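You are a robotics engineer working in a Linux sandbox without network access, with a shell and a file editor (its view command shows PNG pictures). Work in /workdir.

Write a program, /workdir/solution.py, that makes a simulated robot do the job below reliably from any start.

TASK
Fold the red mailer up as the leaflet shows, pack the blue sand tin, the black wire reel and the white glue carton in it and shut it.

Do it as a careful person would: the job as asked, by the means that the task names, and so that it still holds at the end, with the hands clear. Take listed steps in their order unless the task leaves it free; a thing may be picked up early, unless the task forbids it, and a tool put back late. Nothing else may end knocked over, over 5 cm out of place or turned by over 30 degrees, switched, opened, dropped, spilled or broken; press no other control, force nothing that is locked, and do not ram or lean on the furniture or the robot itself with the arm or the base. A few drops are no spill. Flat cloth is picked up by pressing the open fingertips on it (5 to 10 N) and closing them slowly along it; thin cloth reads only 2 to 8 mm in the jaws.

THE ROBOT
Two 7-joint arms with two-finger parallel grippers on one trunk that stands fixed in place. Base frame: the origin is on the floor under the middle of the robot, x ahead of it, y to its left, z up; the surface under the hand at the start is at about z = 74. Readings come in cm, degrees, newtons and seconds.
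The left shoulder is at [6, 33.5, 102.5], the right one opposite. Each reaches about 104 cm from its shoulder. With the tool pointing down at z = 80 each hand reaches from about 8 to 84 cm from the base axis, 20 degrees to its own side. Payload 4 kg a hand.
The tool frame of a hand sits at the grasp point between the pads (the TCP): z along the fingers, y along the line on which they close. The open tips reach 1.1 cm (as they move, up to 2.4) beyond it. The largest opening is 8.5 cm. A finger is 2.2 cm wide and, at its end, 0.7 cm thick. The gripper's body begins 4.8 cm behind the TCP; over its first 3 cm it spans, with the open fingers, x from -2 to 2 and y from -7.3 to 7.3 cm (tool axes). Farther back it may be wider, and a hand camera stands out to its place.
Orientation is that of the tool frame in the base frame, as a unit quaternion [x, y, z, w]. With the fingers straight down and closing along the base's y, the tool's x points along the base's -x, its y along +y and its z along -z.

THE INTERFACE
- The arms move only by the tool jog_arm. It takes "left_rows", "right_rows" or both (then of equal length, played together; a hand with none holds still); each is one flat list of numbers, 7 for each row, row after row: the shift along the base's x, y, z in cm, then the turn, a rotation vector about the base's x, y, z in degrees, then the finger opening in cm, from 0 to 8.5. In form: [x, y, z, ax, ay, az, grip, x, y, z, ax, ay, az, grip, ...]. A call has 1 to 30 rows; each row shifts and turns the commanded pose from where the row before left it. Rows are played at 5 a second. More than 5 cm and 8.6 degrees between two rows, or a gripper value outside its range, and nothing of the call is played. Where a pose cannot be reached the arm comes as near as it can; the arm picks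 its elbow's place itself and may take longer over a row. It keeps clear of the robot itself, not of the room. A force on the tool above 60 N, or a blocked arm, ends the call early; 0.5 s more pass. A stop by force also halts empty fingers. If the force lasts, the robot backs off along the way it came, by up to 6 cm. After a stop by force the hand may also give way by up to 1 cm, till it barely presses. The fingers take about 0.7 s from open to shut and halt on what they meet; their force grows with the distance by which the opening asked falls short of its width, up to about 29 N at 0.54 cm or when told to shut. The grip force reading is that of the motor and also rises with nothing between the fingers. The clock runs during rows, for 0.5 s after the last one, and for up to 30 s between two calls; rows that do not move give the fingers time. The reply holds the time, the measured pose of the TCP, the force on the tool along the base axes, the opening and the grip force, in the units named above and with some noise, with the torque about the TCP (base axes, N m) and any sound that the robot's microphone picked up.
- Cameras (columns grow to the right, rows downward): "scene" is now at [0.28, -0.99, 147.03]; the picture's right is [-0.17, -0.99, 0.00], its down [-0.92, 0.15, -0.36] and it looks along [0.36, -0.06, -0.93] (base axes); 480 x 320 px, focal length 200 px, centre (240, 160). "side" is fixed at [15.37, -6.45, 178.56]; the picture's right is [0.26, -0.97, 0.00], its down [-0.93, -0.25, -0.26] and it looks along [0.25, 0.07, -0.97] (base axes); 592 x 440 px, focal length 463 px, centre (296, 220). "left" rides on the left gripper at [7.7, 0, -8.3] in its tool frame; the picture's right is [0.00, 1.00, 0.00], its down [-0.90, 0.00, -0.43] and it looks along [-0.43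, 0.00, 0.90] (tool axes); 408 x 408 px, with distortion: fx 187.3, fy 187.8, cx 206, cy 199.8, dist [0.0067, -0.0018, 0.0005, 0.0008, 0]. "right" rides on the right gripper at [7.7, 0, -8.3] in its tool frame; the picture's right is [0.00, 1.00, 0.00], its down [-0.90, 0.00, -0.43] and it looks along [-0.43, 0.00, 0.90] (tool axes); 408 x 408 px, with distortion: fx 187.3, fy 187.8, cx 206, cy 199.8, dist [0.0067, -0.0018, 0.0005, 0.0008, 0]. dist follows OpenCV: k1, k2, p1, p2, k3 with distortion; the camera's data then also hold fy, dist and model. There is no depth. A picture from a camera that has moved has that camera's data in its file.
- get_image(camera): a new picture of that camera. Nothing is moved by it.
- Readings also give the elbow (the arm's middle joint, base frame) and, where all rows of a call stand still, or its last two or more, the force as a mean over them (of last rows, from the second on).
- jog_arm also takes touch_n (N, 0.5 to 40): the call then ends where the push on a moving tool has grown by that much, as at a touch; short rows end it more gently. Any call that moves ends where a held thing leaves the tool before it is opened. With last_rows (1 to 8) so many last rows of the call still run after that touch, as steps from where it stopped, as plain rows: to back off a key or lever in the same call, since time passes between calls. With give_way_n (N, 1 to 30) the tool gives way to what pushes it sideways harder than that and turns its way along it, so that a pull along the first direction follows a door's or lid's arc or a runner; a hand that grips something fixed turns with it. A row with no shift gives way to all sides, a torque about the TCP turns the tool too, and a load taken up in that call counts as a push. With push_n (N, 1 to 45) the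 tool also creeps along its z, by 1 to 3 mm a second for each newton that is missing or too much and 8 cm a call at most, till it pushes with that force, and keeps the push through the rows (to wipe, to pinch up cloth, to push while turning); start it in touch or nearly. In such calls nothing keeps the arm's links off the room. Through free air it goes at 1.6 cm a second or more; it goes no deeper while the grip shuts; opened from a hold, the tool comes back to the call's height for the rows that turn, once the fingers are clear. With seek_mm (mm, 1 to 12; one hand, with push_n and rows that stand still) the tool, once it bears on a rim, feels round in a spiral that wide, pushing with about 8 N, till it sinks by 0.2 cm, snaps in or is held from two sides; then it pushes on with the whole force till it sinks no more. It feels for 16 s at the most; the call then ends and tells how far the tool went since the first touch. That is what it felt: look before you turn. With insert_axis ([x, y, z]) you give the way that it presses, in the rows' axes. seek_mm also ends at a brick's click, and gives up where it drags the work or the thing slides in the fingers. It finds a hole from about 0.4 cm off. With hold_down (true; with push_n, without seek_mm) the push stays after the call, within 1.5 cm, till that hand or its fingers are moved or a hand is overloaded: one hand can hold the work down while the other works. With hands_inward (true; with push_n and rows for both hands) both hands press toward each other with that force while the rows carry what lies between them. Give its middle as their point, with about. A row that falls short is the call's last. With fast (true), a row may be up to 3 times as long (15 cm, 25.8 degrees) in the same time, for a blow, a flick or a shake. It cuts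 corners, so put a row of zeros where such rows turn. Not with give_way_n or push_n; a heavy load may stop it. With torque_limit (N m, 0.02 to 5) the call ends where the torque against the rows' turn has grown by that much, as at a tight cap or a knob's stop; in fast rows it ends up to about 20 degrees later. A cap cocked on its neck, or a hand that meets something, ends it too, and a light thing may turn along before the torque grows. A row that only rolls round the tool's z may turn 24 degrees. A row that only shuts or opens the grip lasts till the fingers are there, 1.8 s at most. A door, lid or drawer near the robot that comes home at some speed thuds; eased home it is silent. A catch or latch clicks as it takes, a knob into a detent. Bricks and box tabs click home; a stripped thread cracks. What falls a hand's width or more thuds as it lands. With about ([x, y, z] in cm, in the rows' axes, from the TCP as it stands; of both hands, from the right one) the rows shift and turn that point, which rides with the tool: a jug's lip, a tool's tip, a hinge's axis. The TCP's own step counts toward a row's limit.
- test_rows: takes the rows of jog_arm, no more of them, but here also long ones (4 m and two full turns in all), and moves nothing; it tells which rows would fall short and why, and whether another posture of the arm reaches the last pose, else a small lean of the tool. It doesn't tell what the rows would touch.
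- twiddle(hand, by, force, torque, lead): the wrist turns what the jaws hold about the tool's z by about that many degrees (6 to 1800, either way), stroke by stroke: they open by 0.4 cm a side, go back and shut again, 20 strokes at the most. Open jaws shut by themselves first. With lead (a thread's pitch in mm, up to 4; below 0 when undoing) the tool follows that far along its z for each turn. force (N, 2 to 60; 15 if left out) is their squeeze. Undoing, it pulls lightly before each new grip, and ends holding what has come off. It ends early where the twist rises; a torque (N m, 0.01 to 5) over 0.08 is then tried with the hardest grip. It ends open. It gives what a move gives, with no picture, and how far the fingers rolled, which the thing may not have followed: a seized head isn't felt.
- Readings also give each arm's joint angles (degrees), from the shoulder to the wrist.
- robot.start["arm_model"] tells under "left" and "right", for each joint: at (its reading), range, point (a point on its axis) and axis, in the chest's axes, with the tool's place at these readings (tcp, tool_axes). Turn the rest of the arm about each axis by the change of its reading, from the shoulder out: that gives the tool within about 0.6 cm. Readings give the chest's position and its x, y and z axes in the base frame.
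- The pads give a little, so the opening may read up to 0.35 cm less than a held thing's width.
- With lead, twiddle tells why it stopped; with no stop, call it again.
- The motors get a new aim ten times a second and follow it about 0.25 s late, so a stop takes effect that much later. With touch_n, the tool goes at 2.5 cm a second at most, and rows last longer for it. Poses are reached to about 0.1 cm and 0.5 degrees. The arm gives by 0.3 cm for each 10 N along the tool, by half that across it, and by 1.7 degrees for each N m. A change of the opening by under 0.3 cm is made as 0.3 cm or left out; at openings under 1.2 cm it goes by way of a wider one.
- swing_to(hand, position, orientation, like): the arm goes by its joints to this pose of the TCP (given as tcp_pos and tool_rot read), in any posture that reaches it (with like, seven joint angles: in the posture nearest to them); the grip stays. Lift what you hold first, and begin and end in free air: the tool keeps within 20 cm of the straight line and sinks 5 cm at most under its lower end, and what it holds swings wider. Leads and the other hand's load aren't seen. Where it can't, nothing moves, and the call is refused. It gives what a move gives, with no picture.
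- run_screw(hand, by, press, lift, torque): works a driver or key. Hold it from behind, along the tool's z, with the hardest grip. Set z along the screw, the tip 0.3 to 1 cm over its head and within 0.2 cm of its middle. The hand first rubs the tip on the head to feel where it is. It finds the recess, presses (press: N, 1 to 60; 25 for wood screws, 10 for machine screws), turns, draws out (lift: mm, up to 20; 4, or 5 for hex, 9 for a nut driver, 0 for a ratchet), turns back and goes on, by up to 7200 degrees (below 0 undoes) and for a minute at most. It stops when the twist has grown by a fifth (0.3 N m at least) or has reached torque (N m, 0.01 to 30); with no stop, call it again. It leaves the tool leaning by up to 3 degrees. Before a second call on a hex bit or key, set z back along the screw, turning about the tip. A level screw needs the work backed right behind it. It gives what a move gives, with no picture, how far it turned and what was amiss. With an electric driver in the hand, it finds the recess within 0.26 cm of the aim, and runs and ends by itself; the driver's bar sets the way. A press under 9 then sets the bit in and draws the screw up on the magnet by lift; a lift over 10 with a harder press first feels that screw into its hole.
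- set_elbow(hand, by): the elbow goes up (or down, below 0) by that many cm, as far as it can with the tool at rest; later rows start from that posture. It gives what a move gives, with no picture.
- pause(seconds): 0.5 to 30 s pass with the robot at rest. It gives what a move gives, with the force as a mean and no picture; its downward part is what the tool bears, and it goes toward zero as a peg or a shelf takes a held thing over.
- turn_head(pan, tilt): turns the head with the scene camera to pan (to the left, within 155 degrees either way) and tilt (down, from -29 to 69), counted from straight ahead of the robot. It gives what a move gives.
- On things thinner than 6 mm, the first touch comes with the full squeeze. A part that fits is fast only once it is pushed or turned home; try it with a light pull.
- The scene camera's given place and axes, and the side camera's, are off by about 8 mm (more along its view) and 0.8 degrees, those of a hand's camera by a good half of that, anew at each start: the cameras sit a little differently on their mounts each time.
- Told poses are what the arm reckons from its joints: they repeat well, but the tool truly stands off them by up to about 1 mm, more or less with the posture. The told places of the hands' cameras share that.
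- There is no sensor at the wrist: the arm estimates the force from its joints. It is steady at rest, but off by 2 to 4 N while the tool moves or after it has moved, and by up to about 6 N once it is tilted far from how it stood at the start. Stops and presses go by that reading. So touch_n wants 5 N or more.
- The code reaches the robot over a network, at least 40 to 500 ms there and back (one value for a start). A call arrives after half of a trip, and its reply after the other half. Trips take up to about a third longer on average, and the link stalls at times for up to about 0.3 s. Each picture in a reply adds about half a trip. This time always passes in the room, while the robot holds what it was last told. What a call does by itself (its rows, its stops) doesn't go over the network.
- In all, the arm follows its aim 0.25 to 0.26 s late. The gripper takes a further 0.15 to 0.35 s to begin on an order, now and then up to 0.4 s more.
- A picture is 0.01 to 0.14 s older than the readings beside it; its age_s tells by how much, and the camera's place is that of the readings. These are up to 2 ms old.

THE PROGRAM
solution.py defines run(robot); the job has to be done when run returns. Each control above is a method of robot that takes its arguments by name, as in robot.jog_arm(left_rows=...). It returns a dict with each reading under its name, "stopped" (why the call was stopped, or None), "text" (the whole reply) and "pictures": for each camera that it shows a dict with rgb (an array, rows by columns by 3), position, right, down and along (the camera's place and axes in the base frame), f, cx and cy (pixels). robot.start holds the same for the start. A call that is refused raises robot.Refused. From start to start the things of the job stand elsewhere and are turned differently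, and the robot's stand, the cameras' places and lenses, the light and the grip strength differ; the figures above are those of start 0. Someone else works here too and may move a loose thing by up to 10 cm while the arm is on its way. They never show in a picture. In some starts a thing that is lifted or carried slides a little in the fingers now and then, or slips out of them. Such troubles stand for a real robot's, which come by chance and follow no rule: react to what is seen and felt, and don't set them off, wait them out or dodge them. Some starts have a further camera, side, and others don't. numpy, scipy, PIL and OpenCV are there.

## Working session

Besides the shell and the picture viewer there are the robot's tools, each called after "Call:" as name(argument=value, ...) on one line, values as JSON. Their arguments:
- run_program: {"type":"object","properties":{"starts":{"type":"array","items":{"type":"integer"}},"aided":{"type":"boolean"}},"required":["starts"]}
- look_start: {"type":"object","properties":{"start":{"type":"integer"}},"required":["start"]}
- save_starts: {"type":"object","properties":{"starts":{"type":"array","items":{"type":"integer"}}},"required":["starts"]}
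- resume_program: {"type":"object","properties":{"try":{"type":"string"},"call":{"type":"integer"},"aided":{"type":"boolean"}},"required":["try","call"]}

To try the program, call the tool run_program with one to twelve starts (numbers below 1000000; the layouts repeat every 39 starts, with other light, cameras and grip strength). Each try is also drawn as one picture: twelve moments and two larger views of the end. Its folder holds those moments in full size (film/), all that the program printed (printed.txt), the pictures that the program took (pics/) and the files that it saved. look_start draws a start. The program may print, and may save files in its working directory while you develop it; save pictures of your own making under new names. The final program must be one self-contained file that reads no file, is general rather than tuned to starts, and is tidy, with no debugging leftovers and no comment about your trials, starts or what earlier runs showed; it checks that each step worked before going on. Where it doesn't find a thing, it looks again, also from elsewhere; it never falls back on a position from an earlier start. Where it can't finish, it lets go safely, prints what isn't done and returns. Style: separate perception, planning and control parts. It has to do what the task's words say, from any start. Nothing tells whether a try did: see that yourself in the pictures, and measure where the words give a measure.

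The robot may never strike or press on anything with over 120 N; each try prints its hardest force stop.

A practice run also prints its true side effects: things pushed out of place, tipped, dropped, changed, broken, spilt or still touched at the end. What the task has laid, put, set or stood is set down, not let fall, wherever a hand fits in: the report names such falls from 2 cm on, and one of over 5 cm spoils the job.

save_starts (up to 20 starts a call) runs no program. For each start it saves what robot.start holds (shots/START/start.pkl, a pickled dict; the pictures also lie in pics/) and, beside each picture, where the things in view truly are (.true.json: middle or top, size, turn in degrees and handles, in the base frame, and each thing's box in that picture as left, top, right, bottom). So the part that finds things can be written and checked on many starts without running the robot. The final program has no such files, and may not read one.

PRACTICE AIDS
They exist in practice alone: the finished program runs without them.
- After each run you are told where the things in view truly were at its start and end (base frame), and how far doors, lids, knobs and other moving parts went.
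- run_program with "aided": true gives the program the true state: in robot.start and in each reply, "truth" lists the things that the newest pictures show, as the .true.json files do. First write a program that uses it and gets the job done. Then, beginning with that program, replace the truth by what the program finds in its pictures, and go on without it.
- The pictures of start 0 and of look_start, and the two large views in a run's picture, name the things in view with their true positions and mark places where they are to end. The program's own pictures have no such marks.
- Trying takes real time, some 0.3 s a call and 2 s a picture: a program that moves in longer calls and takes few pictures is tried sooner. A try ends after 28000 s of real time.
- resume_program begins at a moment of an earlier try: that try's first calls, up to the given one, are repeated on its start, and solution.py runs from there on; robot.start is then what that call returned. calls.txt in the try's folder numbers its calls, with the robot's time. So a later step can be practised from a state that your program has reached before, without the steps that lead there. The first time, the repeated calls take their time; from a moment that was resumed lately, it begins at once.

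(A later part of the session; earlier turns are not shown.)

```bash
cd /workdir; ls -la; wc -l *.py
```

```text
total 140
drwxr-xr-x  7 agent agent  4096 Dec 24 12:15 .
drwxr-xr-x 22 root  root   4096 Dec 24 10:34 ..
-rw-r--r--  1 agent agent  1589 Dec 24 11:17 arm.py
-rw-r--r--  1 agent agent  7102 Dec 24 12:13 dev.py
-rw-r--r--  1 agent agent  2548 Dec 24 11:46 e1.py
-rw-r--r--  1 agent agent  2641 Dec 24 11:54 e2.py
-rw-r--r--  1 agent agent   475 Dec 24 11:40 edges.json
-rw-r--r--  1 agent agent   727 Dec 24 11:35 fitik.py
-rw-r--r--  1 agent agent   712 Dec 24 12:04 lay.py
-rwxr-xr-x  1 agent agent    38 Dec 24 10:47 mk.sh
-rw-r--r--  1 agent agent   501 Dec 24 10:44 mont.py
-rw-r--r--  1 agent agent  6618 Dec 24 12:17 p1.py
drwxr-xr-x  2 agent agent  4096 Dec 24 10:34 pics
-rw-r--r--  1 agent agent  1340 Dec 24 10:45 rect.py
drwxr-xr-x 28 agent agent  4096 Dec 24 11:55 runs
drwxr-xr-x 41 agent agent  4096 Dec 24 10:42 shots
-rw-r--r--  1 agent agent 18572 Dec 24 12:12 sim.py
-rw-r--r--  1 agent agent 14522 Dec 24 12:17 solution.py
drwxr-xr-x  3 agent agent  4096 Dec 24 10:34 start0
-rw-r--r--  1 agent agent   470 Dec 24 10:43 survey.py
-rw-r--r--  1 agent agent   325 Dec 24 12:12 t1.py
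-rw-r--r--  1 agent agent   802 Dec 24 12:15 t2.py
-rw-r--r--  1 agent agent  1287 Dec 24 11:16 table.py
drwxr-xr-x  2 agent agent  4096 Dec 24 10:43 v
   25 arm.py
  111 dev.py
   43 e1.py
   41 e2.py
   13 fitik.py
   11 lay.py
    9 mont.py
  102 p1.py
   22 rect.py
  215 sim.py
  224 solution.py
    9 survey.py
    7 t1.py
   11 t2.py
   21 table.py
  864 total
```

```bash
cd /workdir; cat dev.py p1.py t2.py
```

```text
import numpy as np, json
from scipy.spatial.transform import Rotation as Rot
TABLE=74.0
SIDE={'left':1,'right':-1}
OTHER={'left':'right','right':'left'}
def cs(a): a=np.radians(a); return np.cos(a),np.sin(a)
def ori(turn=0,lx=0,ly=0):
    """Fingers down, camera toward +x turned by turn; the wrist leans lx toward +x and ly toward +y."""
    return Rot.from_euler('yx',[lx,-ly],degrees=True)*Rot.from_euler('xz',[180,turn],degrees=True)
def reach(g): return 2.4-5.72+np.sqrt(5.75**2-(max(g,0)/2-0.57)**2)
def fm(v,n): return '('+','.join(f'{x+0.0:.{n}f}' for x in np.round(v,n)+0.0)+')'
class ArmModel:
    """Kinematics of one arm, from the joint axes that the robot tells."""
    def __init__(s,start,hand):
        m=start['arm_model'][hand]; C=np.array(start['chest axes'],float).T; c=np.array(start['chest position'],float)
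        s.q0=np.array(m['at'],float); s.lim=np.array(m['range'],float)
        s.pt=np.array(m['point'])@C.T+c; s.ax=np.array(m['axis'])@C.T; s.ax/=np.linalg.norm(s.ax,axis=1)[:,None]
        s.tcp=C@np.array(m['tcp'])+c; s.R=Rot.from_matrix(C@np.array(m['tool_axes'],float).T).as_matrix()
        s.K=np.array([[[0,-z,y],[z,0,-x],[-y,x,0]] for x,y,z in s.ax]); s.K2=s.K@s.K
    def fk(s,q):
        a=np.radians(q-s.q0); E=np.eye(3)+np.sin(a)[:,None,None]*s.K+(1-np.cos(a))[:,None,None]*s.K2
        R=np.eye(3); t=np.zeros(3); P=np.empty((7,3)); A=np.empty((7,3))
        for i in range(7):
            P[i]=R@s.pt[i]+t; A[i]=R@s.ax[i]; R=R@E[i]; t=P[i]-R@s.pt[i]
        return R@s.tcp+t,R@s.R,P,A
    def solve(s,q,p,R,elbow=None,n=60):
        q=np.array(q,float); Rm=R.as_matrix()
        for _ in range(n):
            t,M,P,A=s.fk(q); e=np.r_[(p-t)/30,Rot.from_matrix(Rm@M.T).as_rotvec()]
            J=np.r_[np.cross(A,t-P).T/30,A.T]; Ji=J.T@np.linalg.inv(J@J.T+1e-4*np.eye(6)); dq=Ji@e
            if elbow is not None:
                Je=np.cross(A,P[3]-P).T; Je[:,3:]=0; dq+=(np.eye(7)-Ji@J)@(Je.T@elbow)*0.01
            q+=np.degrees(dq*min(1,0.3/max(abs(dq).max(),1e-9)))
            if abs(dq).max()<1e-4: break
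        t,M,P,A=s.fk(q)
        return (q+180)%360-180,np.linalg.norm(p-t)+30*Rot.from_matrix(Rm@M.T).magnitude(),P[3]
HOME=[40,25,0,90,0,65,0]
class Dev:
    def __init__(s,robot):
        s.robot=robot; s.r=robot.start; s.cmd={}; s.g={}; s.T={}; s.local=hasattr(robot,'snap')
        for h in SIDE:
            s.sync(h); s.g[h]=float(np.clip(s.r[h+'_gripper_width'],0,8.5))
            if s.g[h]<0.6: s.g[h]=0.0
        s.upd(); s.arm={h:ArmModel(robot.start,h) for h in s.g} if 'arm_model' in robot.start else None
    def upd(s,r=None):
        s.seen=set()
        for t in (r or s.r).get('truth',[]): n=t['name'].replace('red mailer ',''); s.T[n]=t; s.seen.add(n)
    def frame(s):
        m=s.T['red mailer']; s.o=np.array([m['centre'][0],m['centre'][1],TABLE]); s.psi=m['yaw']+90; s.F=Rot.from_euler('z',s.psi,degrees=True)
    def sync(s,h): s.cmd[h]=(np.array(s.r[h+'_tcp_pos'],float),Rot.from_quat(s.r[h+'_tool_rot']))
    def W(s,tip,R,g=0.0):
        Rw=s.F*R; return (s.o+s.F.apply(np.array(tip,float))-Rw.apply([0,0,reach(g)]),Rw,g)
    def tip(s,h):
        p=np.array(s.r[h+'_tcp_pos'])+Rot.from_quat(s.r[h+'_tool_rot']).apply([0,0,reach(s.r[h+'_gripper_width'])]); return s.F.inv().apply(p-s.o)
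    def force(s,h): return s.F.inv().apply(s.r[h+'_contact_force'])
    def move(s,left=None,right=None,step=4.0,deg=8.0,hold=0,**kw):
        K={h:(k if isinstance(k,list) else [k]) for h,k in (('left',left),('right',right)) if k is not None}
        n=max(len(k) for k in K.values()); rows={h:[] for h in K}; cur={h:s.cmd[h] for h in K}
        for i in range(n):
            D={}
            for h,k in K.items():
                p,R,g=k[min(i,len(k)-1)]; D[h]=(p-cur[h][0],(R*cur[h][1].inv()).as_rotvec(degrees=True),g); cur[h]=(p,R)
            m=max(int(np.ceil(max(np.linalg.norm(d)/step,np.linalg.norm(w)/deg,1e-6))) for d,w,g in D.values())
            for h,(d,w,g) in D.items(): rows[h]+=[[*(d/m),*(w/m),g]]*m
        for h in K: rows[h]+=[[0,0,0,0,0,0,rows[h][-1][6]]]*hold
        N=len(next(iter(rows.values())))
        a=0; lifted=False
        while a<N:
            n,bad=min((s.ahead(h,rows[h][a:a+30]),h) for h in K); n0=min(30,N-a)
            if n<n0 and not lifted:
                lifted=True; n=max(0,n-1)
                if n==0: s.elbow(bad); continue
                todo=bad
            else: todo=None; n=max(n,min(n0,3)) if lifted else n0; lifted=False
            s.r=s.robot.jog_arm(**{h+'_rows':[float(x) for r in rows[h][a:a+n] for x in r] for h in K},**kw); s.upd(); a+=n
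            for h in K: s.g[h]=rows[h][a-1][6]
            if s.r['stopped'] or 'out of reach' in s.r['text']:
                print('STOP',(s.r['stopped'] or str(s.extra()))[:40 if 'as much as was asked' in (s.r['stopped'] or '') else 200])
                for h in K: s.sync(h)
                return s.r['stopped'] or 'reach'
            if s.extra(): print('  >>',*s.extra())
            if todo: s.elbow(todo)
        for h in K: s.cmd[h]=cur[h]
    def ahead(s,h,rows):
        A=s.arm[h]; q=np.array(s.r[h+'_joint angles'],float); p,M,P,_=A.fk(q); R=Rot.from_matrix(M)
        def room(q,el): return min((q-A.lim[:,0])[[0,2,4,5,6]].min()-10,(A.lim[:,1]-q)[[0,2,4,5,6]].min()-10,(el[1]+39)*2,(el[2]-112)*2)
        last=room(q,P[3])
        for i,r in enumerate(rows):
            p=p+r[:3]; R=Rot.from_rotvec(r[3:6],degrees=True)*R; q,e,el=A.solve(q,p,R,n=4); now=room(q,el)
            if now<0 and now<last-0.3: return i
            last=now
        return len(rows)
    def extra(s):
        return [l for l in s.r['text'].split('\n') if not l.startswith(('t:','left_','right_','chest','head','left joints allow','right joints allow','truth','True'))and len(l)<400]
    def pic(s,c='side',always=False):
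        if s.local and not always: return
        r=s.robot.get_image(camera=c); s.upd(r); return r['pictures'][c]
    def pause(s,t): s.r=s.robot.pause(seconds=t); s.upd()
    def log(s,tag='',hands='lr'):
        ab=lambda n:''.join(w[0] for w in n.split()) if n!='lid' else n
        m=s.T['red mailer']
        A=' '.join(f"{ab(n)}={t['now']:.0f}" for n,t in sorted(s.T.items()) if 'now' in t and n in s.seen and (abs(t['now'])>1.6))
        H=' '.join(f"{h[0].upper()}{fm(s.tip(h),1)}F{fm(s.force(h),0)}" for h in SIDE if h[0] in hands)
        b=np.r_[s.F.inv().apply(np.array(m['centre'])-s.o)[:2],m['yaw']+90-s.psi,m.get('tilt',0)]
        print(f"{tag} t={s.r['t']:.0f} {H} {'box'+fm(b,1) if abs(b).max()>0.15 else ''} {A}")
    def elbow(s,h):
        s.r=s.robot.set_elbow(hand=h,by=20.); s.upd(); print('elbow',h,fm(s.r[h+'_elbow'],0),fm(s.r[h+'_joint angles'],0),round(s.r['t']),*s.extra())
    def swing(s,h,pose):
        p,R,g=pose; q,e,el=s.arm[h].solve(HOME,p,R,np.array([0,0.3*SIDE[h],1.]),200)
        s.r=s.robot.swing_to(hand=h,position=[float(x) for x in p],orientation=[float(x) for x in R.as_quat()],like=[float(x) for x in q]); s.upd(); s.sync(h)
        print('swing',h,fm(q,0),round(e,2),fm(el,0),'->',fm(s.r[h+'_joint angles'],0),round(s.r['t']),s.r['stopped'] or '',*s.extra())
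HAND={1:'left',-1:'right'}
def corner(R,n,g=0):
    """Offset from the middle of the tips to the tip corner that leads along n."""
    x,y,z=R.as_matrix().T; return 1.1*np.clip(x@n*6,-1,1)*x+(0.6+g/2)*np.clip(y@n*6,-1,1)*y
class Side:
    """Mirror helper: by and turns are given for the left hand."""
    def __init__(m,d,s): m.d=d; m.s=s; m.a=HAND[s]; m.b=HAND[-s]
    def P(m,tip,turn=0,lx=0,ly=0,g=0,n=None,sign=1):
        s=m.s*sign; R=ori(turn,lx,ly); t=np.array(tip,float)
        if n is not None: t=t-corner(R,np.array(n,float),g)
        return m.d.W(t*[1,s,1],ori(turn*s,lx,ly*s),g)
    def Q(m,*a,**k): return m.P(*a,sign=-1,**k)
    def go(m,a=None,b=None,**k): return m.d.move(**{m.a:a,m.b:b},**k)
DOWN=(0,0,-1)
def front(d,s):
    m=Side(d,s); P,Q=m.P,m.Q; Y=-2.5
    H=lambda x,z:Q([x,-Y,z],0,10,40,n=DOWN)
    m.go(P([-13.6,Y,10]),H(2,10)); m.go(P([-13.6,Y,0.8]),H(2,0.8)); m.go(P([-13.6,Y,-0.1]),H(2,-1.6),step=0.6); d.log('touch')
    A=lambda a,pre,h,y=Y:P([-5.65-(5.77-pre)*cs(a)[0]-1.1,y,-h+(5.8-pre*(h<0.5))*cs(a)[1]])
    m.go([A(0,0.3,0.1),A(0,2.0,-0.1)],[H(2,-1.6),H(1.4,-1.6)],step=0.5); d.log('in')
    m.go([A(a,p,0.0) for a,p in ((6,2.0),(13,2.0),(21,1.8),(30,1.5),(40,1.2),(50,1.0),(56,0.9))]); d.log('lift')
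    m.go([P([-13,Y,4.5]),P([-13.4,5,0.2])],H(2.4,-1.6)); d.log('rel',''); d.frame()
    def F(a,r=4.7,push=0.2):
        c,n=cs(a); v=np.array([n,0,c]); return P(np.array([-5.65-r*c,5,0.14+r*n])+(push-0.14)*v,n=v)
    m.go([A(12,0.7,1.05,5)]+[A(a,0.8,1.3,5) for a in range(22,93,10)]+[F(a) for a in range(100,165,10)]+[F(165,push=1.2)]); d.pause(6); d.log('press')
    m.go([F(a) for a in range(160,89,-10)]+[P([-9.5,5,4.7]),P([-9.5,5,12])]); m.go(None,Q([2,4,12],0,10,40)); d.log('front','')
def grip_front(d,s):
    m=Side(d,s); d.frame(); G=lambda z,g,x=-5.65:m.P([x,3,z],-90,g=g)
    m.go([G(12,5),G(3.5,5)]); m.go(G(2.2,0),hold=4); d.log('grip'); return G
def carry(d,s,x,y,psi):
    m=Side(d,s); o0,p0=d.o.copy(),d.psi; K=[]
    for f in np.linspace(0,1,9)[1:]:
        d.o=o0+f*(np.array([x,y,TABLE])-o0); d.psi=p0+f*(psi-p0); d.F=Rot.from_euler('z',d.psi,degrees=True); K.append(m.P([-5.65,3,2.25],-90))
    m.go(K,step=2,deg=4); d.log('carried')
def break_back(d,s):
    m=Side(d,s); P,Q=m.P,m.Q; H=lambda z:Q([9.8,5,z],0,0,35,n=DOWN)
    m.go(None,[H(12),H(0.8),H(-0.9)]); d.log('hold')
    U=lambda a:P([5.65-11.3*cs(a)[0],3,2.2+11.3*cs(a)[1]],-90,lx=a*0.25)
    U=lambda a:P(np.array([5.65-11.3*cs(a)[0],3,0.14+11.3*cs(a)[1]])+2.06*np.array([cs(a*0.25)[1],0,cs(a*0.25)[0]]),-90,lx=a*0.25)
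    m.go([U(a) for a in range(10,71,10)]); d.pause(3); d.log('up')
    m.go(None,[H(1),Q([9.8,18,8],0,0,35),Q([8,24,14],0,0,35)]); m.go([U(a) for a in range(60,-1,-10)]); d.log('down')
    m.go(P([-5.65,3,3.5],-90,g=4),hold=2); m.go(P([-5.65,5,13],-90,g=4)); d.log('free')
def back(d,s):
    m=Side(d,s); P,Q=m.P,m.Q; d.frame()
    H=lambda z:Q([-2,7.5,z],90,-5,33,n=DOWN)
    def S(a,r=12.4,y=10.8,ly=55,push=0,turn=-80):
        c,n=cs(a); v=np.array([-n,0,c]); return P(np.array([5.65+r*c,y,0.14+r*n])+(push-0.14)*v,turn,-8*(ly>25),ly,n=v)
    m.go([P([0,22,14],-90,-8,30),P([17,20,8],-90,-8,55),P([17.5,17,1.8],-90,-8,55)],[Q([-2,18,14],90,0,30),H(10),H(0.8),H(-1.3)]); d.log('ready')
    m.go([P([17.5,10.8,1.8],-90,-8,55)]+[S(a) for a in range(20,109,8)]); d.pause(3); d.log('115')
    m.go([S(a) for a in range(100,49,-10)]); d.log('rel')
    H2=lambda z:Q([-1,14.3,z],0,0,35,n=DOWN)
    m.go(None,[H(3),Q([-1,14.3,6],90,0,25),H2(6),H2(0.8),H2(-1.4)]); d.frame()
    up=[S(a,turn=np.interp(a,[70,120],[-80,0])) for a in range(60,126,10)]+[S(128,9,8,42,0,0),S(132,6.5,6,30,0,0)]+[S(a,4.7,4.5,15,0,0) for a in (135,145,155)]
    m.go(up,step=2.5); d.log('slid',m.a[0])
    m.go(S(165,4.7,4.5,15,1.2,0),step=0.6); d.pause(6); d.log('press')
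    m.go(up[:0:-1]+[P([11,20,14],-60,-8,45)],step=2.5)
    m.go([P([-2,24,16],-40,0,30),P(**PARK)],Q(**PARK)); d.log('back','')

PARK=dict(tip=[-4,19,15],turn=20,lx=-10,ly=15)
def hold_base(m,y=3.5):
    H=lambda z:m.Q([0.6-0.62*max(0,z-1),y,z],0,-32,18,n=DOWN)
    m.d.frame(); m.go(None,[H(11),H(0.8)],step=2.5); m.go(None,H(-1.3),step=0.7)
def park(m):
    m.go(None,[m.Q([-5,3,11],0,-32,12),m.Q(**PARK)],step=2.5)
def ears(d,s):
    m=Side(d,s); P=m.P; d.frame()
    for f in (1,-1):
        o=(90,-20 if f>0 else 0,28)
        def E(e,r=4.3):
            c,n=cs(e); v=np.array([-f*c,-n,0]); R=ori(*o)
            return P(np.array([f*(5.65-r*n),9+r*c,1.5])-0.14*v-corner(R,v)*[1,1,0],*o)
        m.go([P([0,19,10],*o),P([f*12.5,17,8],*o),P([f*12.5,13.4,1.5],*o)],step=3)
        m.go([E(e) for e in range(0,151,10)],step=1.5); d.pause(5); d.log('ear',m.a[0])
        m.go([E(e) for e in range(140,59,-10)]+[P([0,16,4],*o),P([0,19,10],*o)],step=2); d.log('  rel','')
def side(d,s):
    m=Side(d,s); P=m.P; d.frame(); X=-1
    m.go([P([0,23.2,8],45),P([0.5,23.2,6]),P([0.5,23.2,0.8])],step=3); m.go(P([0.5,23.2,-0.1]),step=0.6)
    A=lambda a,pre,h=0:P([0.5,15.7+(5.65-pre)*cs(a)[0]+0.6,-h+(5.65-pre*0.5)*cs(a)[1]])
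    m.go([A(0,0.2,0.1),A(0,1.3,-0.05)],step=0.5); d.log('in')
    m.go([A(a,p) for a,p in ((8,1.3),(16,1.3),(25,1.2),(35,1.0),(45,0.9),(55,0.8),(62,0.7))]); d.log('lift')
    m.go([P([X,23,4.5]),P([X,23.2,0.2])]); d.log('rel','')
    def C(h1,b,r,lx,ly,g=0):
        p=np.array([9.33,0.14])+5.8*np.array(cs(h1))+0.67*np.array(cs(h1+min(b/2,90)))+r*np.array(cs(h1+b))
        c,n=cs(h1+b); v=np.array([0,-n,c]); R=ori(0,lx,ly); y=R.apply([0,1,0]); y*=-np.sign(y[1])
        return P(np.array([X,*p])-0.14*v-corner(R,v)-y*g/2,0,lx,ly,g)
    m.go([P([X,21.0,0.3]),P([X,20.6,1.8]),P([X,19.8,3.4])]+[C(h,22,4.2,-h*0.3,h*0.3) for h in range(25,76,10)]); d.log('outer')
    m.go(C(86,26,3.9,-25,22,4.6),hold=3); d.log('open')
    m.go([C(91,b,3.4,-25,22,4.6) for b in range(35,96,10)],step=1); d.log('over',m.a[0])
    def G(g,z,ly,y=9.47):
        R=ori(0,-25,ly); v=R.apply([0,1,0]); v*=np.sign(v[1]); return P(np.array([X,y,z])-v*g/2,0,-25,ly,g)
    def glide(*K):
        K=np.array(K,float); out=[]
        for u,v in zip(K,K[1:]):
            n=max(2,int(np.ceil(abs(u[0]-v[0])/0.35))); out+=[G(*(u+(v-u)*f)) for f in np.arange(1,n+1)/n]
        m.go(out,step=0.2,deg=3)
    glide((4.6,4.5,22),(2.4,4.4,36)); d.log('narrow',m.a[0])
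    glide((2.4,4.4,36),(2.0,3.8,18),(1.6,3.2,0)); d.log('down',m.a[0])
    p,R,g=G(0.9,3.2,0); m.go((p,R,0.65),hold=5); d.log('pinch',m.a[0])
    p,R,g=G(0.9,1.2,0); m.go((p,R,0.65),step=0.3); d.log('stroke',m.a[0])
    m.go((p,R,0),hold=5); d.log('shut',m.a[0]); d.pause(2)
    m.go((p,R,2.5),hold=3); d.log('open')
    m.go([P([X,9,10],0,-25,0,2.5),P(**PARK)]); d.log('side','')
def run(robot):
    d=Dev(robot); d.frame(); W=d.W
    s=1 if np.hypot(*(d.o[:2]+d.F.apply([-13,0,0])[:2]-[6,33.5]))>33 else -1
    m=Side(d,s)
    d.swing(m.a,m.P([-8,10,25])); d.swing(m.b,m.Q([3,18,25]))
    front(d,s); grip_front(d,s); carry(d,s,min(d.o[0],max(52,d.o[0]-3)),14,0); break_back(d,s); back(d,1)
    if d.o[0]<52:
        m=Side(d,-1); d.frame(); m.go(m.P([-7,10,15],-45,-5),m.Q([-4,30,20],20,-10,15)); grip_front(d,-1); carry(d,-1,54,15,0); m.go(m.P([-5.65,3,3.5],-90,g=4),hold=2); m.go([m.P([-5.65,5,13],-90,g=4),m.P(**PARK)],m.Q(**PARK))
    m=Side(d,1); hold_base(m); ears(d,1); m.go(m.P(**PARK)); park(m)
    m=Side(d,-1); hold_base(m); ears(d,-1); d.pic('left'); side(d,-1); d.pic('right'); park(m)
    m=Side(d,1); hold_base(m); side(d,1); park(m); d.pic('left'); d.pic('right')
```

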